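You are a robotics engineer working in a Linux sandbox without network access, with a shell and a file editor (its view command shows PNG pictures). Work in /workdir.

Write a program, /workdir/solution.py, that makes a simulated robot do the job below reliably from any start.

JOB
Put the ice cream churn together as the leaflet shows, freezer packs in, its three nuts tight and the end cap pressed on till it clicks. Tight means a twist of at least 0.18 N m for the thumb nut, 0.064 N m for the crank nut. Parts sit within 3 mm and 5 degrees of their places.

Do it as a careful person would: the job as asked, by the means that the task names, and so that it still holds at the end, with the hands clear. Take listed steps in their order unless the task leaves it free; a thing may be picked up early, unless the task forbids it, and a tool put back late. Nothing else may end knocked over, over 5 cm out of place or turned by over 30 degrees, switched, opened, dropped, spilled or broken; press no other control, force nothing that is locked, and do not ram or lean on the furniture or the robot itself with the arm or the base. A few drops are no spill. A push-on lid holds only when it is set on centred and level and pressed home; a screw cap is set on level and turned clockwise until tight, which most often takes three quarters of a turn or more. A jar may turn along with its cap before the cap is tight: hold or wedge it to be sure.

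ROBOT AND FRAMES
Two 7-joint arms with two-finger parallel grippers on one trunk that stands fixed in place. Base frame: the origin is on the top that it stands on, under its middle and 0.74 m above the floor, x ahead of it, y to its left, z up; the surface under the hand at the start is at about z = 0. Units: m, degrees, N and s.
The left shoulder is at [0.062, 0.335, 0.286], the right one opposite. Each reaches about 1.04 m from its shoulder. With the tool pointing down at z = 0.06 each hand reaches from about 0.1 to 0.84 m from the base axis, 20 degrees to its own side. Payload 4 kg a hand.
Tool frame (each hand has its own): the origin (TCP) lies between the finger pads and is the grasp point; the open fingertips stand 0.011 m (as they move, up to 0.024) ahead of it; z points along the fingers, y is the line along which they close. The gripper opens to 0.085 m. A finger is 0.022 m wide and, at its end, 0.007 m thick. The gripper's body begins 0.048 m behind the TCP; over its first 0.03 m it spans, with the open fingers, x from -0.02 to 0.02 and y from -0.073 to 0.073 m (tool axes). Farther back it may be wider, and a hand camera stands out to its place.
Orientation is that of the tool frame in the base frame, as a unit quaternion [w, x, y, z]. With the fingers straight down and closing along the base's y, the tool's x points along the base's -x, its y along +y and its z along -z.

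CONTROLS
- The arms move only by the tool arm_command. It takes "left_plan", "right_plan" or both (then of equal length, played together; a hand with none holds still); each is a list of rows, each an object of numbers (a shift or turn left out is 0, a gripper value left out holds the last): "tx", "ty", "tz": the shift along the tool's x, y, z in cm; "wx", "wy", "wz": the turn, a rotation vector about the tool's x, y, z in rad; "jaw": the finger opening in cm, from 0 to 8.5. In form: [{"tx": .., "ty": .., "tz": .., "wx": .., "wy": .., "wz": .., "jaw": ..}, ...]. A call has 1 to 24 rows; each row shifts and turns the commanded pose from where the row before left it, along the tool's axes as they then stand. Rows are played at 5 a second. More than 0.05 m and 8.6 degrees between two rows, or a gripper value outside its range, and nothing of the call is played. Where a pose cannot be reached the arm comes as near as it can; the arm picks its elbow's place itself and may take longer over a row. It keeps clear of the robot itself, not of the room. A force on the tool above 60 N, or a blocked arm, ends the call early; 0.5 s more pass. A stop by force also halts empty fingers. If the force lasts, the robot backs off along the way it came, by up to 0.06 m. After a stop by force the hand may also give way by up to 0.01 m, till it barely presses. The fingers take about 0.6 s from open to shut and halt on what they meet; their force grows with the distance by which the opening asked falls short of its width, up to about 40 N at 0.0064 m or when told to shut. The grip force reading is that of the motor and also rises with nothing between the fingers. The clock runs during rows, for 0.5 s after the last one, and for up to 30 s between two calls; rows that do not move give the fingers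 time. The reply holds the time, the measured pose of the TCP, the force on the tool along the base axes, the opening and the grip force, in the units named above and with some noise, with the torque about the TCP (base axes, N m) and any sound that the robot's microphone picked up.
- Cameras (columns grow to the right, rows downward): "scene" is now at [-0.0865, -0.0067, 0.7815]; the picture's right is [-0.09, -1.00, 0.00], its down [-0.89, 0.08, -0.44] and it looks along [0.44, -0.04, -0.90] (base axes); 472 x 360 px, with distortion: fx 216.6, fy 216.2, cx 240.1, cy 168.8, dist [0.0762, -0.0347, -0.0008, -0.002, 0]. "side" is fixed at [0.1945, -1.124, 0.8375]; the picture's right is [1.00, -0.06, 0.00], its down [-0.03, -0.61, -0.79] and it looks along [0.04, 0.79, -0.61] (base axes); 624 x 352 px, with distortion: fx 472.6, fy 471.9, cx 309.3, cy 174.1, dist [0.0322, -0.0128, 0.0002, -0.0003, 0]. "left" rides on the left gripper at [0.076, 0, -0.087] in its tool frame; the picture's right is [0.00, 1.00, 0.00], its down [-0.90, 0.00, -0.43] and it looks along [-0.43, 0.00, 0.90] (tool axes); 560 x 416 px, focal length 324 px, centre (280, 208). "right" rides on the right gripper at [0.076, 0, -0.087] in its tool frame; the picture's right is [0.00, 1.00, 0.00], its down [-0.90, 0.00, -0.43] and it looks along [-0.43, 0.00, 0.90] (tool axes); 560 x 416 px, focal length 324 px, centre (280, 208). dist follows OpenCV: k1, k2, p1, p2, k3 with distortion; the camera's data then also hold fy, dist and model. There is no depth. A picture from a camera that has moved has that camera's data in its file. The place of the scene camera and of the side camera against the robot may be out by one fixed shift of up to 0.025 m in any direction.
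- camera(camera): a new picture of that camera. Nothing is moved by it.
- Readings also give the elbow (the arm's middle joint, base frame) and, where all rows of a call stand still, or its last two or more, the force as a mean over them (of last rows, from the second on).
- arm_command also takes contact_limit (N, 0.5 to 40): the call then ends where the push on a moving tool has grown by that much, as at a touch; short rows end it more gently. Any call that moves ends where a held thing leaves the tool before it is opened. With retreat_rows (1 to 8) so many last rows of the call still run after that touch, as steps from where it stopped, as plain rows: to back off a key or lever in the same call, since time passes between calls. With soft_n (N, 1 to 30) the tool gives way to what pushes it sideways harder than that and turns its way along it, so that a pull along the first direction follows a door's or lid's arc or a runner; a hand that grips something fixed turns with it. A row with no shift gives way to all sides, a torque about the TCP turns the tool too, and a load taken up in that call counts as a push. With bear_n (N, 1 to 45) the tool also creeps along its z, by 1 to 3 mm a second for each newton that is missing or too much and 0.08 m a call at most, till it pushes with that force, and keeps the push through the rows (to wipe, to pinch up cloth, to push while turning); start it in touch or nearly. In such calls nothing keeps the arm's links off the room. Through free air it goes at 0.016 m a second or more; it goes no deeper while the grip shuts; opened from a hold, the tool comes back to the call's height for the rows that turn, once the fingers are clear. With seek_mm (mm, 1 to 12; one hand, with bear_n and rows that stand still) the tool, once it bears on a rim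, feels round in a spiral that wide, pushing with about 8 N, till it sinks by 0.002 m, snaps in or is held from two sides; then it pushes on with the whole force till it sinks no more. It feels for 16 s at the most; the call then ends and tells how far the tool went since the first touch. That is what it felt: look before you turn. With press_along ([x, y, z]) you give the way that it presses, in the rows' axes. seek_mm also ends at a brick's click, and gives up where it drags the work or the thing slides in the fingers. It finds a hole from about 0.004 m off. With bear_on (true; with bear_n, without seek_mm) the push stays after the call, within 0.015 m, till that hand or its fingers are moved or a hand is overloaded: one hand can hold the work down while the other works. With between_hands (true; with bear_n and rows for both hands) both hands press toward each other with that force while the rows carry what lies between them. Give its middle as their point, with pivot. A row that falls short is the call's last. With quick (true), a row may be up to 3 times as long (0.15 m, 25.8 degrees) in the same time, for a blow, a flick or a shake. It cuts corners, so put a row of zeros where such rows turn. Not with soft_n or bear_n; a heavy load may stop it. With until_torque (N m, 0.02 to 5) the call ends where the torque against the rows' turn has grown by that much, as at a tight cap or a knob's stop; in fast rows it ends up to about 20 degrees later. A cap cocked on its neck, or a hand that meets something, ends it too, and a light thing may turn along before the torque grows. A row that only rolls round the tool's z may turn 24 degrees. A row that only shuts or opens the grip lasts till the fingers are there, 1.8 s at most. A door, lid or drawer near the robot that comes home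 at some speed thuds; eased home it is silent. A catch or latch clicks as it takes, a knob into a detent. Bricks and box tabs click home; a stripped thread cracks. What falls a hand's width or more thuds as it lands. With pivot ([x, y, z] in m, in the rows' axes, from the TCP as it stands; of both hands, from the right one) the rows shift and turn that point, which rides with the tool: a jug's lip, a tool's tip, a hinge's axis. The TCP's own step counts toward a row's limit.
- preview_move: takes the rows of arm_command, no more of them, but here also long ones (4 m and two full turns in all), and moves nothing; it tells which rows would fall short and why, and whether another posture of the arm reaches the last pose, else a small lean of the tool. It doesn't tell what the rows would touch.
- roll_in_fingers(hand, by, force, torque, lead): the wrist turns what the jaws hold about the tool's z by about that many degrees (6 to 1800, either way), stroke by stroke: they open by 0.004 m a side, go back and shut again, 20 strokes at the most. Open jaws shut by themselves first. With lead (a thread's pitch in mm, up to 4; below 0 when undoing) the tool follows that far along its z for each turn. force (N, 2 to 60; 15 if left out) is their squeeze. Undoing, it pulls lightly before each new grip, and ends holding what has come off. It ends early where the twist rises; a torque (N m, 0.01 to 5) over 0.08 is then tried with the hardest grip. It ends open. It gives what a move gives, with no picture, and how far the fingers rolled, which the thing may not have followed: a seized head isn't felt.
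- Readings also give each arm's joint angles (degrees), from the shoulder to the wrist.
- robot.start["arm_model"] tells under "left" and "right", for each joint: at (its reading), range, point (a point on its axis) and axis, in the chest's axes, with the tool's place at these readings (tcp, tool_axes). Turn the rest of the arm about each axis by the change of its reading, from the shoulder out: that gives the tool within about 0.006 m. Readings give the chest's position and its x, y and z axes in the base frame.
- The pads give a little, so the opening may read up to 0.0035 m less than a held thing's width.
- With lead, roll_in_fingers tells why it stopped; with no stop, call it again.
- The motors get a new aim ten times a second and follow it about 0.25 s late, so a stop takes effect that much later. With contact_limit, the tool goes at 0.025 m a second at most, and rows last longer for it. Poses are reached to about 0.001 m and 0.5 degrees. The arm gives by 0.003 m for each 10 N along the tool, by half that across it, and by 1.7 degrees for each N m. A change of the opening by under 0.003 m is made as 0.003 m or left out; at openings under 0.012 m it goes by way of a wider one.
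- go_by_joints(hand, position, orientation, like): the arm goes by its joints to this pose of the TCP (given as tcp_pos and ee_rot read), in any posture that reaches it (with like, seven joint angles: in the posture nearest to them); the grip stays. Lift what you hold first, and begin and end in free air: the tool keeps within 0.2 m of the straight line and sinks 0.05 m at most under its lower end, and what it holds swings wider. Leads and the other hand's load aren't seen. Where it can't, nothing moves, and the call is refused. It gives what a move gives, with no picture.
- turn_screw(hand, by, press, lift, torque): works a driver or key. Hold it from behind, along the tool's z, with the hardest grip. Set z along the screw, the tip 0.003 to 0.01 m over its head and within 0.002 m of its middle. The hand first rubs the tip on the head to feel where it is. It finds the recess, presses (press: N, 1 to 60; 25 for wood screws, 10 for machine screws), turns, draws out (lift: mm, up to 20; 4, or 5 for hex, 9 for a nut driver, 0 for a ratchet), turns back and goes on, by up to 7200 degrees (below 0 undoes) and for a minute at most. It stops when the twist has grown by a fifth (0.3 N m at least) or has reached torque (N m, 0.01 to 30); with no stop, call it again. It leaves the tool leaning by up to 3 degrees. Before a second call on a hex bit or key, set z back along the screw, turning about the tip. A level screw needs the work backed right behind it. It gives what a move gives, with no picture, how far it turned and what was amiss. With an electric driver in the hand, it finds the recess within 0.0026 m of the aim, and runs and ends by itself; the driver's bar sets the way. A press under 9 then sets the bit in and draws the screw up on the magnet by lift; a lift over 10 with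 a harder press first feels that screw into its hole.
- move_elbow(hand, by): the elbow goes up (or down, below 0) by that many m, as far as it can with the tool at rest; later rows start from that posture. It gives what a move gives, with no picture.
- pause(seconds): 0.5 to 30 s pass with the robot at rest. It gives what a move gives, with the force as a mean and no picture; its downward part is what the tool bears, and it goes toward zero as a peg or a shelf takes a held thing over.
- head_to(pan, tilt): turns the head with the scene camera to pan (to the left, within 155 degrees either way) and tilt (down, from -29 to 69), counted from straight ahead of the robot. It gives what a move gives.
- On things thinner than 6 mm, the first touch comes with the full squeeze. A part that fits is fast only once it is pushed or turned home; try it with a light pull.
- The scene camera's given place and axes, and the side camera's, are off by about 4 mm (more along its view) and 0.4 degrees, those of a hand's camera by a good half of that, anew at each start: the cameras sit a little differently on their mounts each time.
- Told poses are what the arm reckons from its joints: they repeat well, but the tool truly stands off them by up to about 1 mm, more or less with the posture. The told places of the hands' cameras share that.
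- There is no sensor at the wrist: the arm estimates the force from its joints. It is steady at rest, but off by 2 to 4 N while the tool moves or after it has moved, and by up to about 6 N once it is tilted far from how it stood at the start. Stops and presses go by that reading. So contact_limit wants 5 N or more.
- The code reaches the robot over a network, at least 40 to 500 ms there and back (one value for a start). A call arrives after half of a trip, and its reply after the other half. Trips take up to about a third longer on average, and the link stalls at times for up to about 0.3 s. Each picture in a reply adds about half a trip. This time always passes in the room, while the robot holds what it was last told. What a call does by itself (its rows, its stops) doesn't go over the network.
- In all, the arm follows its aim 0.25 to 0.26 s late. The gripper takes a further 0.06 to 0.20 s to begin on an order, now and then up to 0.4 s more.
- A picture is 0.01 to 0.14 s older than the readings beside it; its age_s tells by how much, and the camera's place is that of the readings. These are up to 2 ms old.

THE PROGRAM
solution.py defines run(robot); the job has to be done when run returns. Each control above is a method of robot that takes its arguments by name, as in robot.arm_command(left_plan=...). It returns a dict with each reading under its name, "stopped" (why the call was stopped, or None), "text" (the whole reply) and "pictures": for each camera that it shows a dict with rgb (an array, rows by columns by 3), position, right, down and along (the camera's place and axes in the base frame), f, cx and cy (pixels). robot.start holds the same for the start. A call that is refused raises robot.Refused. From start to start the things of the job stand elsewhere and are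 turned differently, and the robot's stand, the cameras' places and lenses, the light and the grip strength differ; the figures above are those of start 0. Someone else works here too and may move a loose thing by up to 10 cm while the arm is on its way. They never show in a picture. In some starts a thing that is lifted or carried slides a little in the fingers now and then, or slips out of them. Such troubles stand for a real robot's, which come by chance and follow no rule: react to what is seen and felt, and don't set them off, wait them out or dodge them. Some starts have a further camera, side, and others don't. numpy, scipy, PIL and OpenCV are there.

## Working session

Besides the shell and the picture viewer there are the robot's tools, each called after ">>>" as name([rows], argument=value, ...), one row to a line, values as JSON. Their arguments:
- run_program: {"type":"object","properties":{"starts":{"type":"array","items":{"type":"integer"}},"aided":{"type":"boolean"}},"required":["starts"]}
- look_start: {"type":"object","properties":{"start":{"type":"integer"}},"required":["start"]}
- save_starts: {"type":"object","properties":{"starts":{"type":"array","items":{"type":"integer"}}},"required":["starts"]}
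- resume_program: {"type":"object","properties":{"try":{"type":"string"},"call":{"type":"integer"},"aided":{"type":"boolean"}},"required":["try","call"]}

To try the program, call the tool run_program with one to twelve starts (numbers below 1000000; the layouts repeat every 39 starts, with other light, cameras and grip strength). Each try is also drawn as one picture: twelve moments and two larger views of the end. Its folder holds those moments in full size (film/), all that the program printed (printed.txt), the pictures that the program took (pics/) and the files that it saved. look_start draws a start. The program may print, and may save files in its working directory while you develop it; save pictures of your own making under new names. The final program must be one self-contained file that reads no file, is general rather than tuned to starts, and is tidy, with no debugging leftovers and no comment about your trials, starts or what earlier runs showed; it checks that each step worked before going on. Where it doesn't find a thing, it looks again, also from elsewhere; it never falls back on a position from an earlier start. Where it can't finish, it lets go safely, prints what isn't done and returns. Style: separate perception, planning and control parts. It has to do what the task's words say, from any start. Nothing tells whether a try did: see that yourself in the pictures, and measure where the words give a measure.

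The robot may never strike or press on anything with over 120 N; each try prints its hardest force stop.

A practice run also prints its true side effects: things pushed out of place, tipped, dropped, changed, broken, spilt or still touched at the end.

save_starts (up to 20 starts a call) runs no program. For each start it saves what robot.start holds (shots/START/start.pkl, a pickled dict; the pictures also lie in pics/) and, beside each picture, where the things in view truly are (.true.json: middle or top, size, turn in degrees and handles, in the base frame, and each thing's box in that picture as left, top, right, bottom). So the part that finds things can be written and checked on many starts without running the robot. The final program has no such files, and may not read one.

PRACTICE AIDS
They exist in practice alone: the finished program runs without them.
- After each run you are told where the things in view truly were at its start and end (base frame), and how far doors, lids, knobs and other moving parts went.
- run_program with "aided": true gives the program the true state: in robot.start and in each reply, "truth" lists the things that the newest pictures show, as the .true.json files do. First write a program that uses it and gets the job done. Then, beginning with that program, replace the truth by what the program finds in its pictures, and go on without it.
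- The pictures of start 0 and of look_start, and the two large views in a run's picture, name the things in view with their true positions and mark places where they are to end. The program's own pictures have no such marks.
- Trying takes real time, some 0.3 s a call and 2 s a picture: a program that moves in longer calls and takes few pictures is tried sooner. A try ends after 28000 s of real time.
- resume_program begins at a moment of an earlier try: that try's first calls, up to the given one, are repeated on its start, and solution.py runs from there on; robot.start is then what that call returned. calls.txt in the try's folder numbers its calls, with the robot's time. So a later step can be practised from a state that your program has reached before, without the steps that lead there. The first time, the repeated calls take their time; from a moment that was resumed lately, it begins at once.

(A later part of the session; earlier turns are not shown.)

```bash
mkdir -p /workdir/dev; cd /workdir; cat > dev/base0.py <<'E'
import numpy as np, pickle, time
from scipy.spatial.transform import Rotation as Rot
from PIL import Image
def q2R(q): return Rot.from_quat([q[1],q[2],q[3],q[0]]).as_matrix()
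def R2q(R):
    x,y,z,w=Rot.from_matrix(R).as_quat(); return [float(w),float(x),float(y),float(z)]
def Rz(d): return Rot.from_euler('z',d,degrees=True).as_matrix()
def Ry(d): return Rot.from_euler('y',d,degrees=True).as_matrix()
def Rx(d): return Rot.from_euler('x',d,degrees=True).as_matrix()
DOWN=np.diag([-1.,1,-1])
CAM=np.array([0.076,0,-0.087])
CAMZ=np.array([-0.432,0,0.902])
class B:
    def __init__(s,robot):
        s.r=robot; s.last=robot.start; s.n=0
    def pose(s,h): return np.array(s.last[h+'_tcp_pos']),q2R(s.last[h+'_ee_rot'])
    def call(s,name,**k):
        t=time.time(); r=getattr(s.r,name)(**k)
        if 'left_tcp_pos' in r: s.last=r
        return r
    def rows(s,p0,R0,p,R,step=0.045,ang=8.0,n=None):
        rv=Rot.from_matrix(R0.T@R).as_rotvec()
        if n is None: n=int(max(1,np.ceil(np.linalg.norm(p-p0)/step),np.ceil(np.degrees(np.linalg.norm(rv))/ang)))
        out=[]
        for i in range(n):
            Ri=R0@Rot.from_rotvec(rv*i/n).as_matrix()
            d=Ri.T@(p-p0)/n*100
            out.append(dict(tx=float(d[0]),ty=float(d[1]),tz=float(d[2]),wx=float(rv[0]/n),wy=float(rv[1]/n),wz=float(rv[2]/n)))
        return out
    def move(s,h,p,R=None,jaw=None,step=0.045,**k):
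        p0,R0=s.pose(h); p=np.array(p,float)
        if R is None: R=R0
        rows=s.rows(p0,R0,p,R,step)
        if jaw is not None: rows[0]['jaw']=jaw*100
        for i in range(0,len(rows),24):
            r=s.call('arm_command',**{h+'_plan':rows[i:i+24]},**k)
            if r['stopped']: print('STOP',r['stopped']); break
        p1,R1=s.pose(h)
        e=np.linalg.norm(p1-p); a=np.degrees(Rot.from_matrix(R1.T@R).magnitude())
        if e>0.002 or a>1: print('err',h,np.round(p,3),round(e,4),round(a,1))
        return r
    def jaw(s,h,w):
        return s.call('arm_command',**{h+'_plan':[dict(jaw=w*100)]})
    def snap(s,cam,name):
        r=s.call('camera',camera=cam); pic=r['pictures'][cam]
        Image.fromarray(np.asarray(pic['rgb'])).save(name+'.png')
        d=dict(pic); d['state']={k:v for k,v in r.items() if k not in('pictures','text')}
        pickle.dump(d,open(name+'.pkl','wb')); return pic
    def look(s,h,target,dist,R,name):
        c=np.array(target)-dist*(R@CAMZ); s.move(h,c-R@CAM,R); return s.snap(h,name)
E
cat > dev/e1.py <<'E'
def run(robot):
    b=B(robot)
    t=time.time()
    r=b.move('left',[0.35,0.35,0.40],DOWN)
    print(r['text']); print(r.keys(), r['pictures'].keys(), time.time()-t)
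    R=Ry(-25)@DOWN
    r=b.move('right',[0.42,-0.05,0.32],R)
    r=b.snap('right','overview')
    n=np.array([-0.8,0,0.6]); u=np.array([0.6,0,0.8])
    for i,v in enumerate([0.27,0.19,0.11]):
        for j,y in enumerate([-0.17,-0.04,0.07][::1 if i%2==0 else -1]):
            tgt=np.array([0.517,y,0])+u*v
            if i==2 and y>-0.1: d=0.25
            else: d=0.18
            b.look('right',tgt,d,R,f'leaf{i}{j}')
    print(b.last['text'])
E
cat dev/base0.py dev/e1.py > solution.py; python - <<'E'
import numpy as np
from scipy.spatial.transform import Rotation as Rot
R=Rot.from_euler('y',-25,degrees=True).as_matrix()@np.diag([-1.,1,-1])
print(R[:,2],R@np.array([-0.432,0,0.902]))
u=np.array([0.6,0,0.8])
for v,d in [(0.27,.18),(0.19,.18),(0.11,.18),(0.11,.25)]:
    c=np.array([0.517,0,0])+u*v-d*(R@np.array([-0.432,0,0.902])); print(c,c-R@np.array([0.076,0,-0.087]))
E
```

```text
[ 0.42261826  0.         -0.90630779] [ 0.77272664  0.         -0.63491853]
[0.53990921 0.         0.33028534] [0.64555639 0.         0.28355555]
[0.49190921 0.         0.26628534] [0.59755639 0.         0.21955555]
[0.44390921 0.         0.20228534] [0.54955639 0.         0.15555555]
[0.38981834 0.         0.24672963] [0.49546552 0.         0.19999984]
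```

>>> run_program(starts=[0])

```text
start 0: the program ran to its end; ended at 26 s after 21 calls; force stops 0; side effects: none; picture: runs/004_start0/film.png
truly, at the start (base frame, m): churn tub middle [0.268, -0.034, 0.084], turned 13.0 degrees; cream can middle [0.406, 0.334, 0.067], turned -37.0 degrees; dasher shaft middle [0.462, 0.15, 0.101], turned -90.0 degrees; paddle middle [0.25, -0.304, 0.022], turned -46.0 degrees; paddle middle [0.35, -0.306, 0.022], turned -46.0 degrees; paddle middle [0.479, -0.32, 0.022], turned 144.0 degrees; can lid middle [0.096, 0.175, 0.011], turned -76.0 degrees; freezer pack middle [0.22, 0.15, 0.063], turned -90.0 degrees; freezer pack middle [0.393, 0.223, 0.063], turned 39.0 degrees; freezer pack middle [0.314, 0.192, 0.063], turned -105.0 degrees; freezer pack middle [0.482, 0.071, 0.055], turned 110.0 degrees; bridge middle [0.353, -0.211, 0.022], turned -1.0 degrees; bushing middle [0.233, -0.378, 0.017], turned -91.0 degrees; crank middle [0.327, -0.393, 0.04], turned -1.0 degrees; crank grip middle [0.435, -0.425, 0.031], turned 34.0 degrees; thumb nut middle [0.183, 0.318, 0.011], turned 58.0 degrees
truly, at the end (base frame, m): churn tub middle [0.268, -0.034, 0.084], turned 13.0 degrees; cream can middle [0.406, 0.334, 0.067], turned -37.0 degrees; dasher shaft middle [0.462, 0.15, 0.101], turned -90.0 degrees; paddle middle [0.25, -0.304, 0.022], turned -46.0 degrees; paddle middle [0.35, -0.306, 0.022], turned -46.0 degrees; paddle middle [0.479, -0.32, 0.022], turned 144.0 degrees; can lid middle [0.096, 0.175, 0.011], turned -76.0 degrees; freezer pack middle [0.22, 0.15, 0.063], turned -90.0 degrees; freezer pack middle [0.393, 0.223, 0.063], turned 39.0 degrees; freezer pack middle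 [0.314, 0.192, 0.063], turned -105.0 degrees; freezer pack middle [0.482, 0.071, 0.055], turned 110.0 degrees; bridge middle [0.353, -0.211, 0.022], turned -1.0 degrees; bushing middle [0.233, -0.378, 0.017], turned -91.0 degrees; crank middle [0.327, -0.393, 0.04], turned -1.0 degrees; crank grip middle [0.435, -0.425, 0.031], turned 34.0 degrees; thumb nut middle [0.183, 0.318, 0.011], turned 58.0 degrees
time: 4.1
left_tcp_pos: [0.3502, 0.3494, 0.3995]
left_ee_rot: [0.0, 0.001, 1.0, -0.001]
left_wrist_force: [0.2, 0.5, 1.3]
left_torque: [-0.1, -0.18, -0.13]
left_width: 0.0853
left_finger_force: 0.1
left_joint angles: [59.4, -8.5, 54.6, 93.9, 6.9, 91.1, 175.1]
left_elbow: [0.038, 0.3829, 0.7031]
right_tcp_pos: [0.4848, -0.2454, 0.3118]
right_ee_rot: [0.001, 0.0, 1.0, 0.0]
right_wrist_force: [0.2, 0.1, -0.2]
right_torque: [-0.01, 0.02, -0.01]
right_width: 0.0853
right_finger_force: 0.0
right_joint angles: [-28.1, 29.5, -63.9, 83.4, 26.5, 83.3, 144.2]
right_elbow: [0.2341, -0.433, 0.655]
left joints allow a turn about the tool's z of: [50.0, -350.0]
chest position: [0.0002, 0.0001, 0.2858]
chest axes: [[1.0, 0.0, 0.0], [0.0, 1.0, 0.0], [0.0, 0.0, 1.0]]
head pan, tilt: [-5.2, 63.8]
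dict_keys(['stopped', 'text', 'time', 'left_tcp_pos', 'left_ee_rot', 'left_wrist_force', 'left_torque', 'left_width', 'left_finger_force', 'left_joint angles', 'left_elbow', 'right_tcp_pos', 'right_ee_rot', 'right_wrist_force', 'right_torque', 'right_width', 'right_finger_force', 'right_joint angles', 'right_elbow', "left joints allow a turn about the tool's z of", 'chest position', 'chest axes', 'head pan, tilt', 'pictures']) dict_keys([]) 3.0031702518463135
err right [ 0.646 -0.04   0.284] 0.0026 0.4
err right [0.495 0.07  0.2  ] 0.0024 0.2
time: 25.6
left_tcp_pos: [0.3504, 0.3495, 0.3996]
left_ee_rot: [0.0, 0.0, 1.0, 0.0]
left_wrist_force: [0.2, 0.4, 0.5]
left_torque: [-0.1, -0.15, -0.11]
left_width: 0.0853
left_finger_force: 0.1
left_joint angles: [59.3, -8.5, 54.5, 93.9, 6.9, 91.0, 175.1]
left_elbow: [0.038, 0.3829, 0.7031]
right_tcp_pos: [0.4964, 0.0684, 0.2015]
right_ee_rot: [0.215, -0.001, 0.977, 0.001]
right_wrist_force: [-0.5, 2.7, -0.4]
right_torque: [-0.48, -0.14, -0.17]
right_width: 0.0853
right_finger_force: 0.1
right_joint angles: [26.6, 40.9, -44.9, 85.6, 57.6, 62.8, 91.3]
right_elbow: [0.3059, -0.2149, 0.6071]
right joints allow a turn about the tool's z of: [350.0, -90.0]
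chest position: [0.0002, 0.0001, 0.2858]
chest axes: [[1.0, 0.0, 0.0], [0.0, 1.0, 0.0], [0.0, 0.0, 1.0]]
head pan, tilt: [-5.2, 63.8]
```

```bash
cd /workdir; ls runs/004_start0 runs/004_start0/pics; cat runs/004_start0/calls.txt | cut -c1-200 | head -8; cat > dev/mont.py <<'E'
import sys
from PIL import Image, ImageDraw
def mont(files,out,cols=3,scale=1.0,rot=0,crop=None):
    ims=[]
    for f in files:
        im=Image.open(f).convert('RGB')
        if crop: im=im.crop(crop)
        if rot: im=im.rotate(rot,expand=True)
        im=im.resize((int(im.width*scale),int(im.height*scale)),Image.LANCZOS)
        ImageDraw.Draw(im).text((3,3),f.split('/')[-1],fill=(255,255,0)); ims.append(im)
    w=max(i.width for i in ims);h=max(i.height for i in ims)
    W=Image.new('RGB',(w*min(cols,len(ims)),h*((len(ims)+cols-1)//cols)))
    for i,im in enumerate(ims): W.paste(im,((i%cols)*w,(i//cols)*h))
    W.save(out)
if __name__=='__main__':
    import argparse
    a=argparse.ArgumentParser(); a.add_argument('files',nargs='+'); a.add_argument('-o',default='/workdir/tmp/m.png'); a.add_argument('-c',type=int,default=3); a.add_argument('-s',type=float,default=1); a.add_argument('-r',type=int,default=0); a.add_argument('--crop')
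    a=a.parse_args(); mont(a.files,a.o,a.c,a.s,a.r,tuple(map(int,a.crop.split(','))) if a.crop else None)
E
python dev/mont.py runs/004_start0/leaf*.png -r 180
```

```text
runs/004_start0:
calls.txt
film
film.png
leaf00.pkl
leaf00.png
leaf01.pkl
leaf01.png
leaf02.pkl
leaf02.png
leaf10.pkl
leaf10.png
leaf11.pkl
leaf11.png
leaf12.pkl
leaf12.png
leaf20.pkl
leaf20.png
leaf21.pkl
leaf21.png
leaf22.pkl
leaf22.png
overview.pkl
overview.png
pics
printed.txt
solution.py

runs/004_start0/pics:
000_left.json
000_left.png
000_right.json
000_right.png
000_scene.json
000_scene.png
000_side.json
000_side.png
004_right.json
004_right.png
006_right.json
006_right.png
009_right.json
009_right.png
011_right.json
011_right.png
013_right.json
013_right.png
016_right.json
016_right.png
018_right.json
018_right.png
020_right.json
020_right.png
023_right.json
023_right.png
025_right.json
025_right.png
1 4.1 s arm_command
2 6.0 s arm_command
3 6.2 s camera
4 9.1 s arm_command
5 9.3 s camera
6 11.6 s arm_command
7 11.8 s camera
8 13.5 s arm_command
```

View /workdir/tmp/m.png

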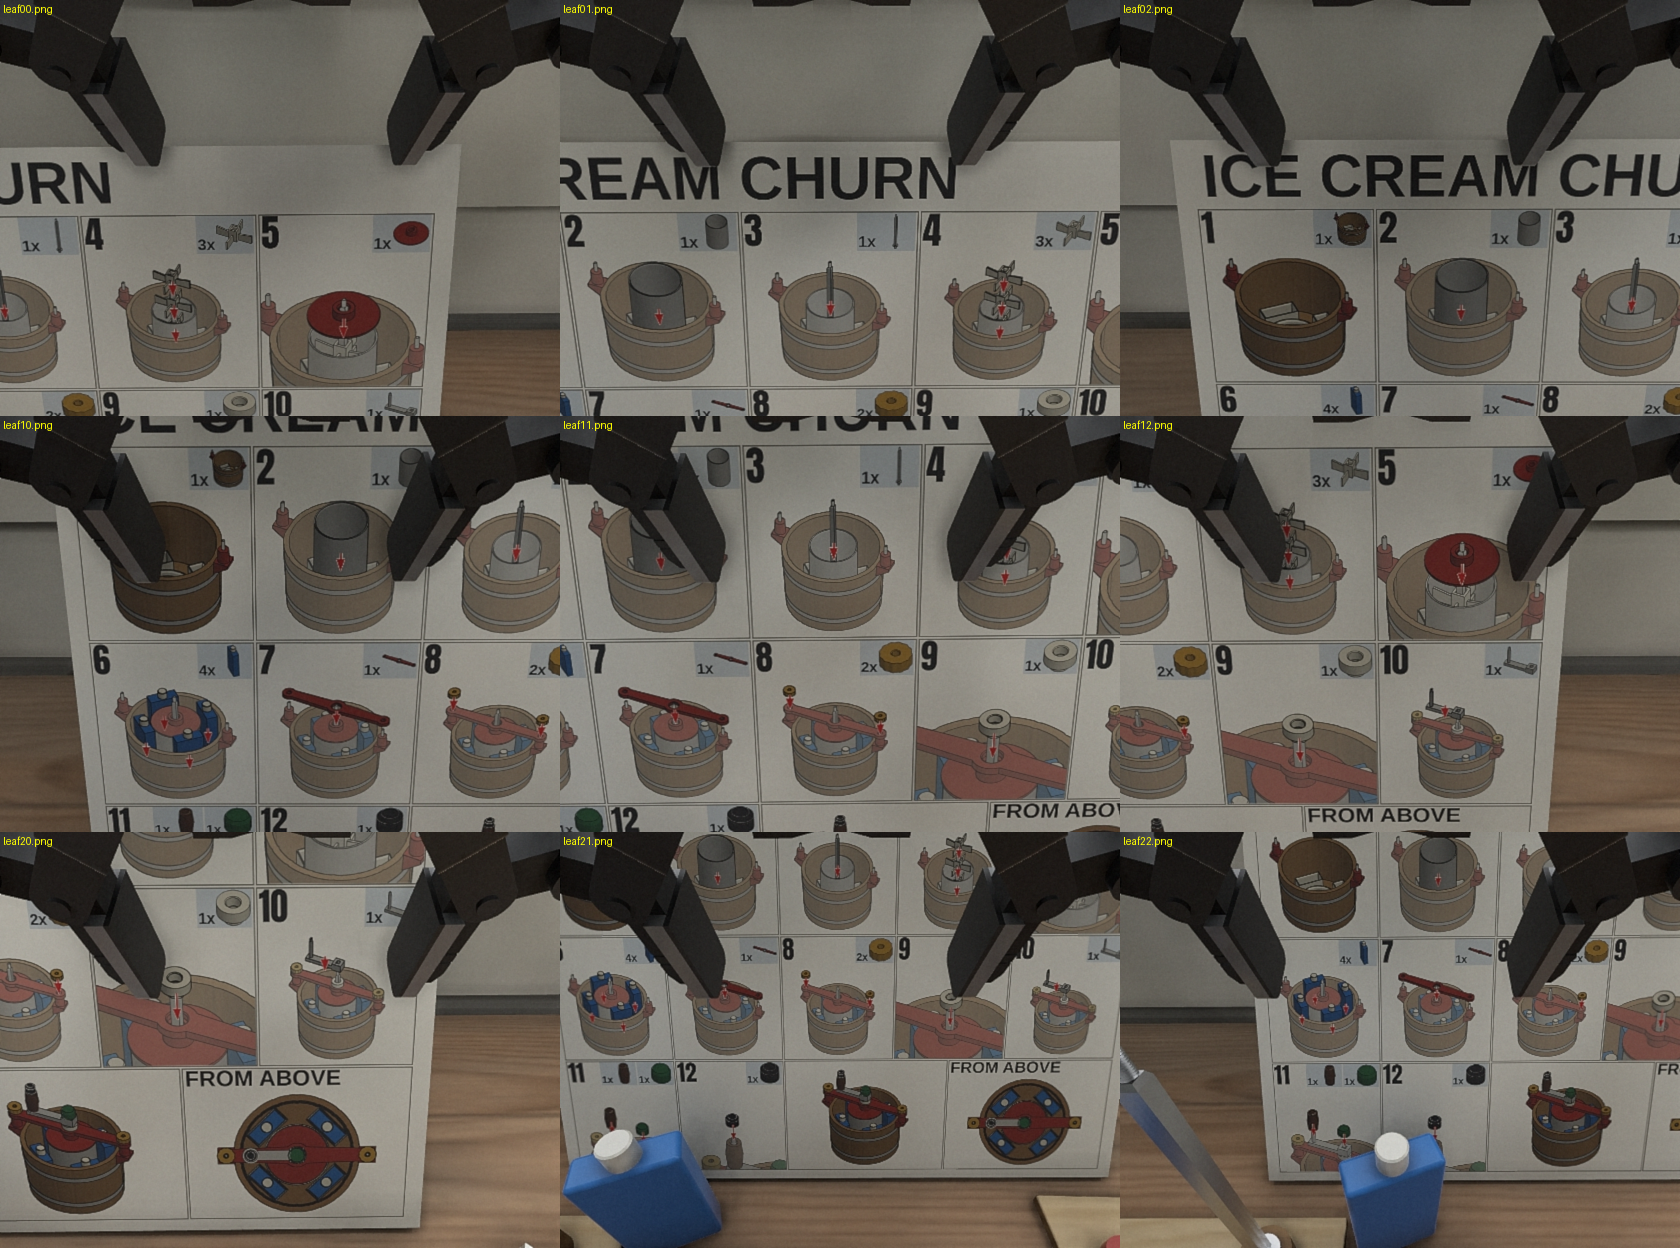

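```bash
cd /workdir; python - <<'E'
from PIL import Image
def c(f,box,s): 
    im=Image.open('runs/004_start0/'+f+'.png').rotate(180).crop(box); return im.resize((int(im.width*s),int(im.height*s)),Image.BICUBIC)
W=Image.new('RGB',(1800,1300))
W.paste(c('leaf20',(0,50,440,400),2.2),(0,0))
W.paste(c('leaf01',(190,210,540,390),2.4),(970,0))
W.paste(c('leaf10',(90,225,560,390),3),(0,790))
W.paste(c('leaf00',(90,210,440,390),2),(970,430))
W.save('tmp/m.png')
E
```

```text
(no output)
```

View /workdir/tmp/m.png

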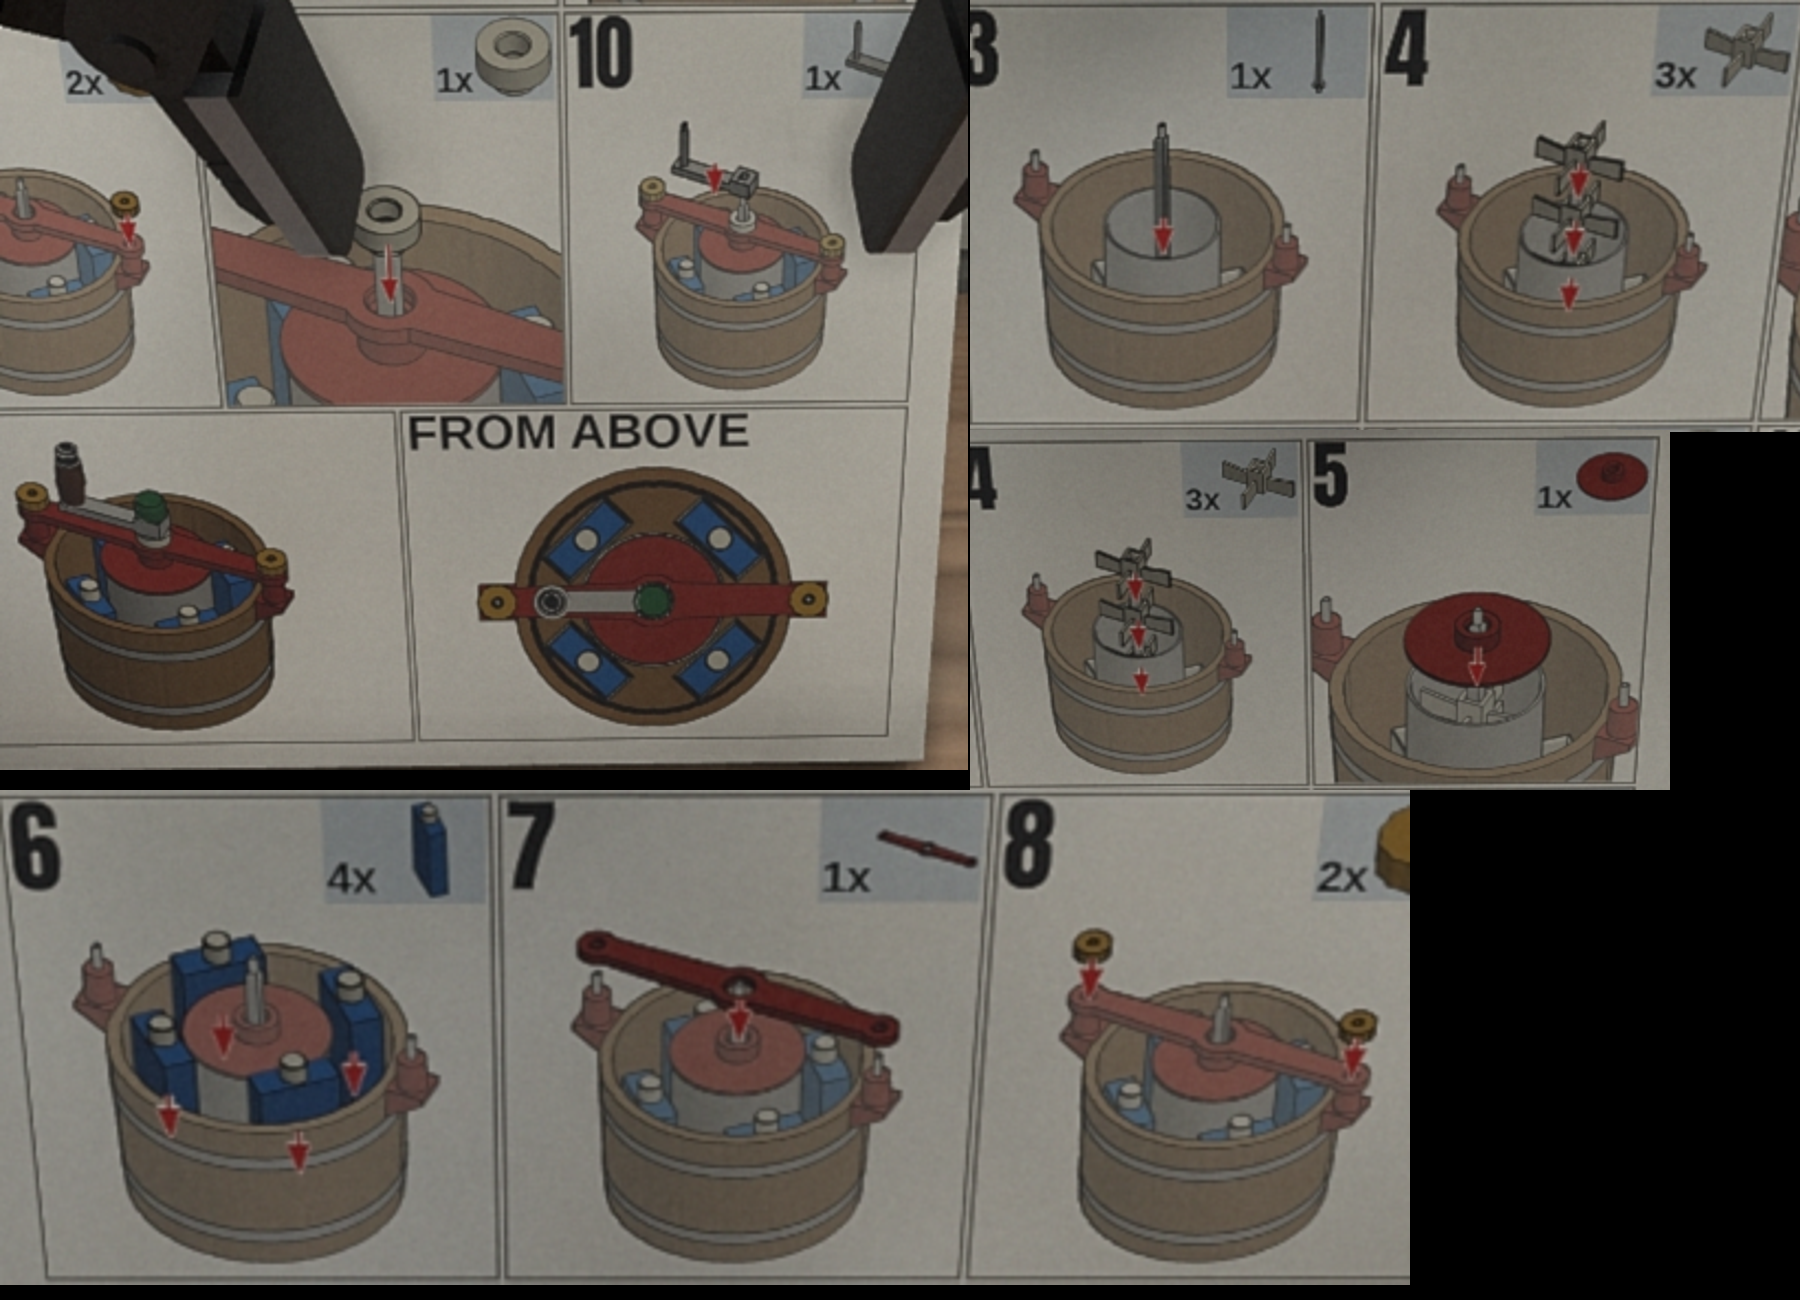

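```bash
cd /workdir; cat > dev/e2.py <<'E'
def view(b,h,tgt,dist,yaw,tilt,name):
    # tilt: camera axis from vertical
    R=Rz(yaw)@Ry(25.6-tilt)@DOWN
    c=np.array(tgt)-dist*(R@CAMZ); p=c-R@CAM
    b.move(h,p,R); b.call('pause',seconds=0.5); b.snap(h,name)
def up(b,h,z=0.3):
    p,R=b.pose(h); b.move(h,[p[0],p[1],z])
def run(robot):
    b=B(robot); t=time.time()
    b.move('left',[0.35,0.35,0.40],DOWN)
    b.call('head_to',pan=0,tilt=62); b.snap('scene','scene')
    view(b,'right',[0.268,-0.034,0.12],0.22,0,0,'tub0')
    view(b,'right',[0.268,-0.034,0.05],0.22,0,0,'tub1')
    view(b,'right',[0.268,-0.034,0.12],0.24,0,25,'tub2')
    view(b,'right',[0.268,-0.034,0.12],0.24,70,25,'tub3')
    view(b,'right',[0.268,-0.034,0.12],0.30,70,50,'tub4')
    view(b,'right',[0.37,-0.01,0.15],0.16,70,50,'stud')
    print(time.time()-t)
    up(b,'right')
    for n,p,d in [('bridge',[0.353,-0.211,0.02],0.25),('paddle',[0.35,-0.306,0.03],0.16),('bush',[0.233,-0.378,0.02],0.16),('crank',[0.327,-0.393,0.04],0.18),('grip',[0.435,-0.425,0.04],0.17),('green',[0.245,-0.465,0.02],0.16),('cap',[0.36,-0.465,0.02],0.16)]:
        view(b,'right',p,d,80,0,n+'0')
        view(b,'right',p,d+0.01,80,45,n+'1')
        up(b,'right',0.15)
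    print(time.time()-t)
    up(b,'right')
    b.move('right',[0.35,-0.35,0.35],DOWN)
    for n,p,d in [('can',[0.406,0.334,0.12],0.17),('shaft',[0.462,0.15,0.18],0.17),('pack',[0.22,0.15,0.11],0.17),('lid',[0.096,0.175,0.02],0.22),('nut',[0.28,0.35,0.02],0.16)]:
        view(b,'left',p,d,-60,0,n+'0')
        view(b,'left',p,d+0.01,-60,45,n+'1')
        up(b,'left',0.28)
    view(b,'left',[0.462,0.15,0.1],0.26,-30,55,'shaft2')
    print(time.time()-t)
E
cat dev/base0.py dev/e2.py > solution.py
```

```text
(no output)
```

>>> run_program(starts=[0])

```text
start 0: the program ran to its end; ended at 130 s after 111 calls; force stops 0; side effects: none; picture: runs/005_start0/film.png
truly, at the start (base frame, m): churn tub middle [0.268, -0.034, 0.084], turned 13.0 degrees; cream can middle [0.406, 0.334, 0.067], turned -37.0 degrees; dasher shaft middle [0.462, 0.15, 0.101], turned -90.0 degrees; paddle middle [0.25, -0.304, 0.022], turned -46.0 degrees; paddle middle [0.35, -0.306, 0.022], turned -46.0 degrees; paddle middle [0.479, -0.32, 0.022], turned 144.0 degrees; can lid middle [0.096, 0.175, 0.011], turned -76.0 degrees; freezer pack middle [0.22, 0.15, 0.063], turned -90.0 degrees; freezer pack middle [0.393, 0.223, 0.063], turned 39.0 degrees; freezer pack middle [0.314, 0.192, 0.063], turned -105.0 degrees; freezer pack middle [0.482, 0.071, 0.055], turned 110.0 degrees; bridge middle [0.353, -0.211, 0.022], turned -1.0 degrees; bushing middle [0.233, -0.378, 0.017], turned -91.0 degrees; crank middle [0.327, -0.393, 0.04], turned -1.0 degrees; crank grip middle [0.435, -0.425, 0.031], turned 34.0 degrees; thumb nut middle [0.183, 0.318, 0.011], turned 58.0 degrees
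truly, at the end (base frame, m): churn tub middle [0.268, -0.034, 0.084], turned 13.0 degrees; cream can middle [0.409, 0.342, 0.067], turned -47.0 degrees; dasher shaft middle [0.462, 0.15, 0.101], turned -90.0 degrees; paddle middle [0.25, -0.304, 0.022], turned -46.0 degrees; paddle middle [0.35, -0.306, 0.022], turned -46.0 degrees; paddle middle [0.479, -0.32, 0.022], turned 144.0 degrees; can lid middle [0.096, 0.175, 0.011], turned -76.0 degrees; freezer pack middle [0.22, 0.15, 0.063], turned -90.0 degrees; freezer pack middle [0.393, 0.223, 0.063], turned 39.0 degrees; freezer pack middle [0.314, 0.192, 0.063], turned -105.0 degrees; freezer pack middle [0.482, 0.071, 0.055], turned 110.0 degrees; bridge middle [0.353, -0.211, 0.022], turned -1.0 degrees; bushing middle [0.233, -0.378, 0.017], turned -91.0 degrees; crank middle [0.327, -0.393, 0.04], turned -1.0 degrees; crank grip middle [0.435, -0.425, 0.031], turned 34.0 degrees; thumb nut middle [0.183, 0.318, 0.011], turned 58.0 degrees
24.845827341079712
err right [ 0.23  -0.397  0.083] 0.0508 42.4
err right [ 0.321 -0.426  0.118] 0.0282 18.8
err right [ 0.44  -0.394  0.099] 0.1063 21.5
err right [ 0.43  -0.451  0.11 ] 0.1066 23.5
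err right [ 0.25  -0.434  0.069] 0.0116 2.0
err right [ 0.242 -0.484  0.083] 0.0484 36.0
err right [ 0.357 -0.484  0.083] 0.0494 42.4
err right [ 0.365 -0.437  0.15 ] 0.0507 0.9
75.1048469543457
err right [ 0.363 -0.436  0.3  ] 0.1813 0.6
err left [0.477 0.123 0.239] 0.0258 4.6
err left [0.235 0.123 0.169] 0.0382 7.2
err left [0.207 0.173 0.18 ] 0.0113 5.7
err left [0.111 0.148 0.129] 0.057 11.8
err left [0.065 0.229 0.126] 0.0882 24.3
err left [0.27  0.367 0.083] 0.0267 22.6
123.06081414222717
```

```bash
cd /workdir/runs/005_start0; python ../../dev/mont.py tub0.png tub1.png tub2.png tub3.png tub4.png stud.png -s 1.15 -o /workdir/tmp/m.png; python ../../dev/mont.py bridge?.png paddle?.png bush?.png crank?.png grip?.png green?.png -c 4 -s 0.85 -o /workdir/tmp/m2.png
```

```text
(no output)
```

View /workdir/tmp/m.png

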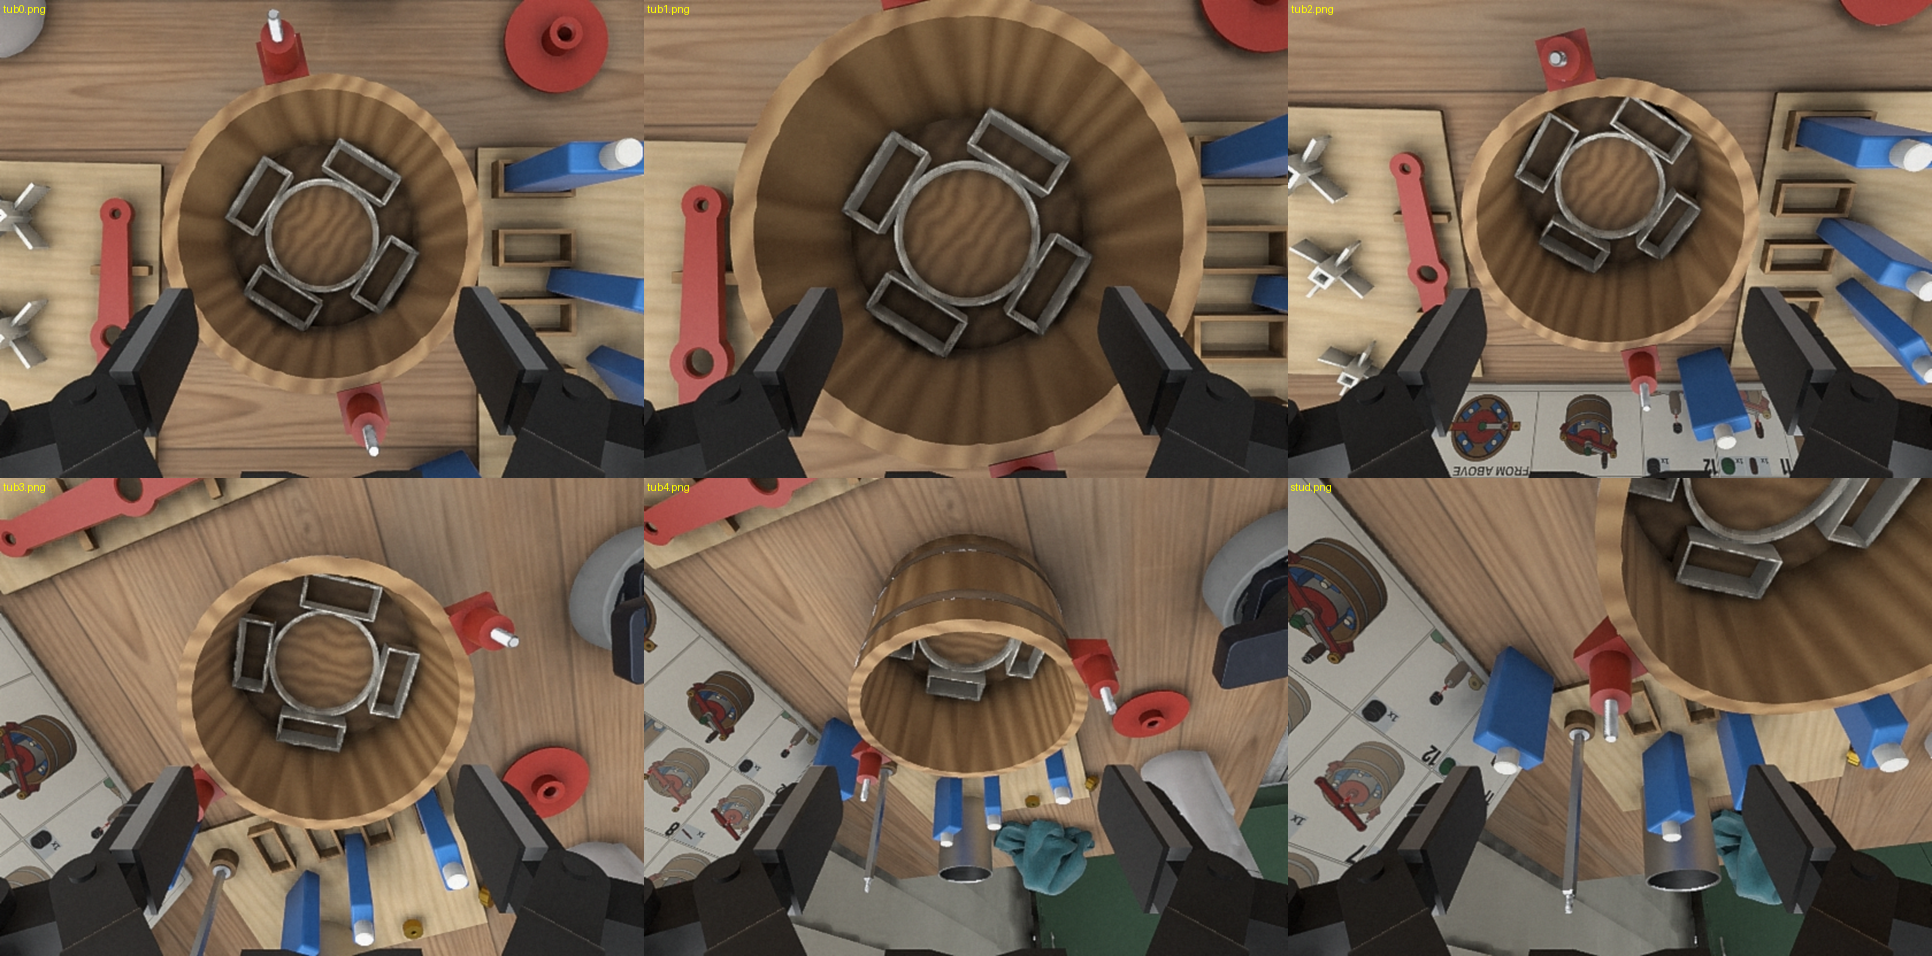

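View /workdir/tmp/m2.png

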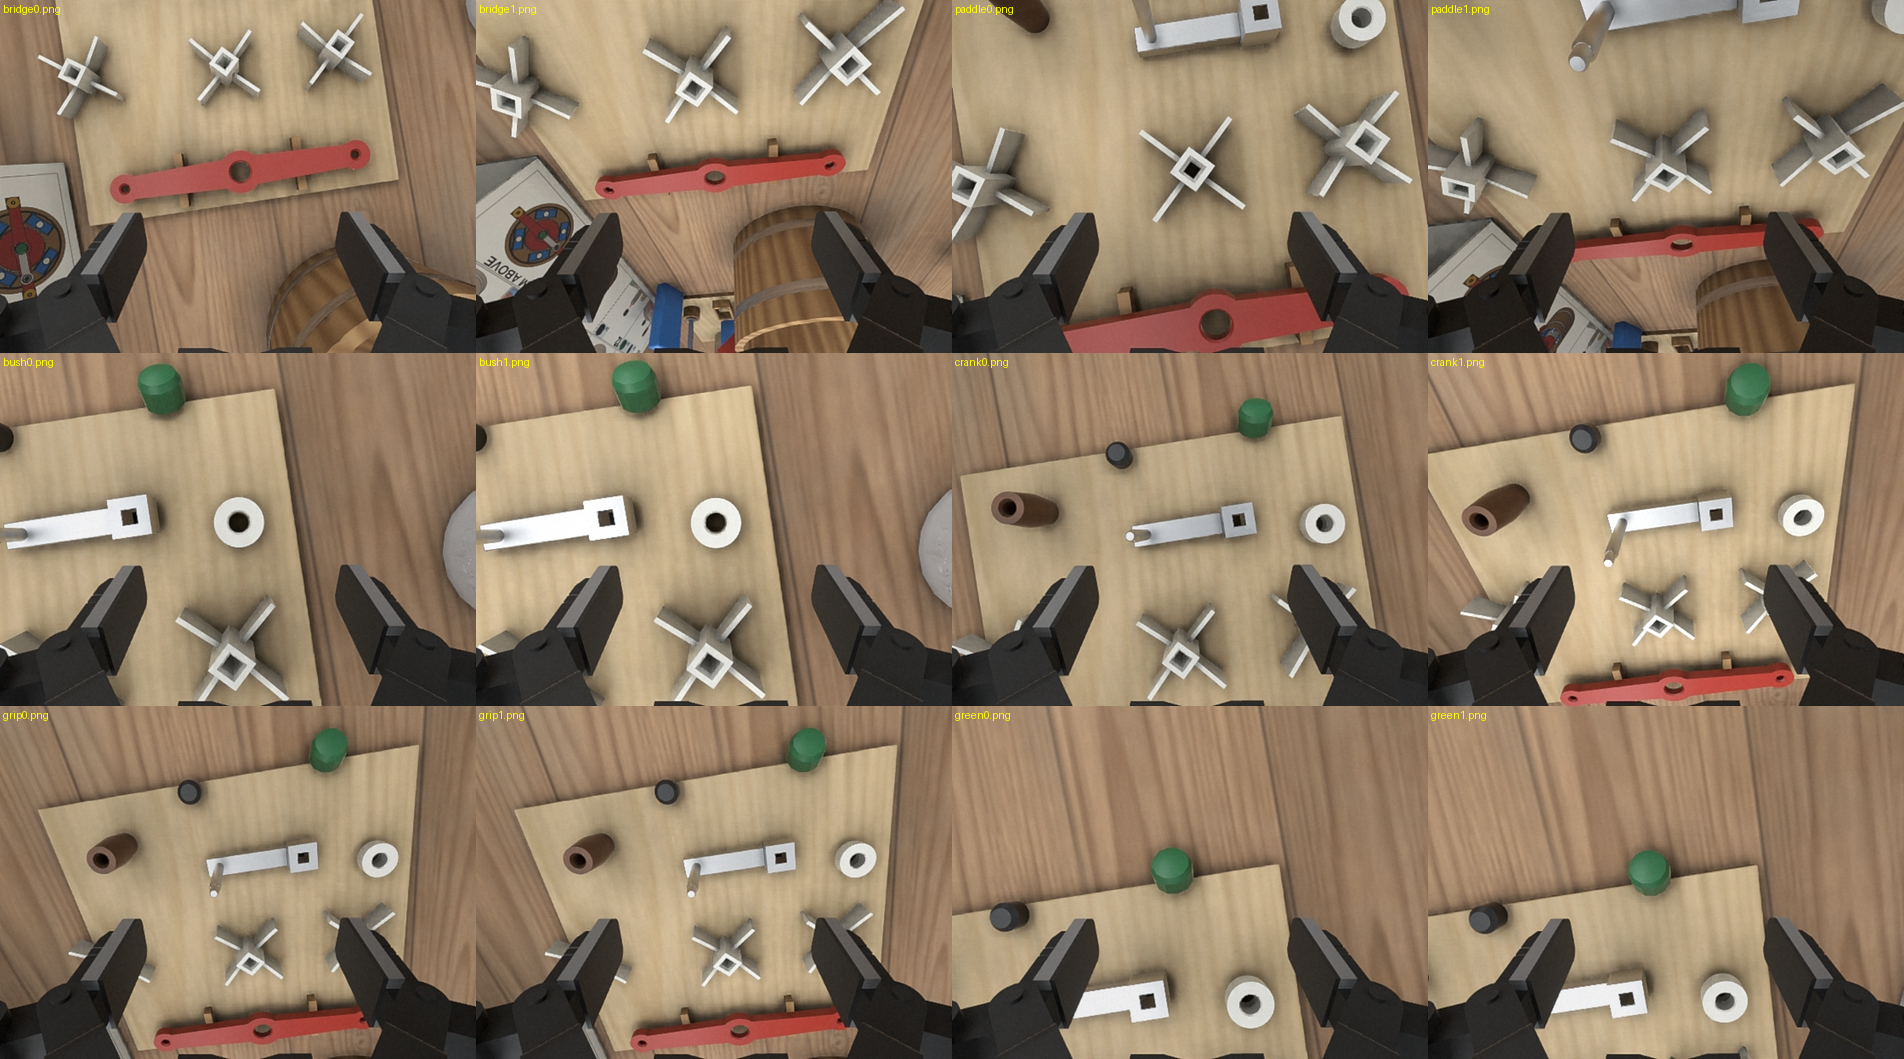

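```bash
cd /workdir/runs/005_start0; python ../../dev/mont.py can?.png shaft?.png pack?.png lid?.png nut?.png scene.png -c 4 -s 0.85 -o /workdir/tmp/m2.png
```

```text
(no output)
```

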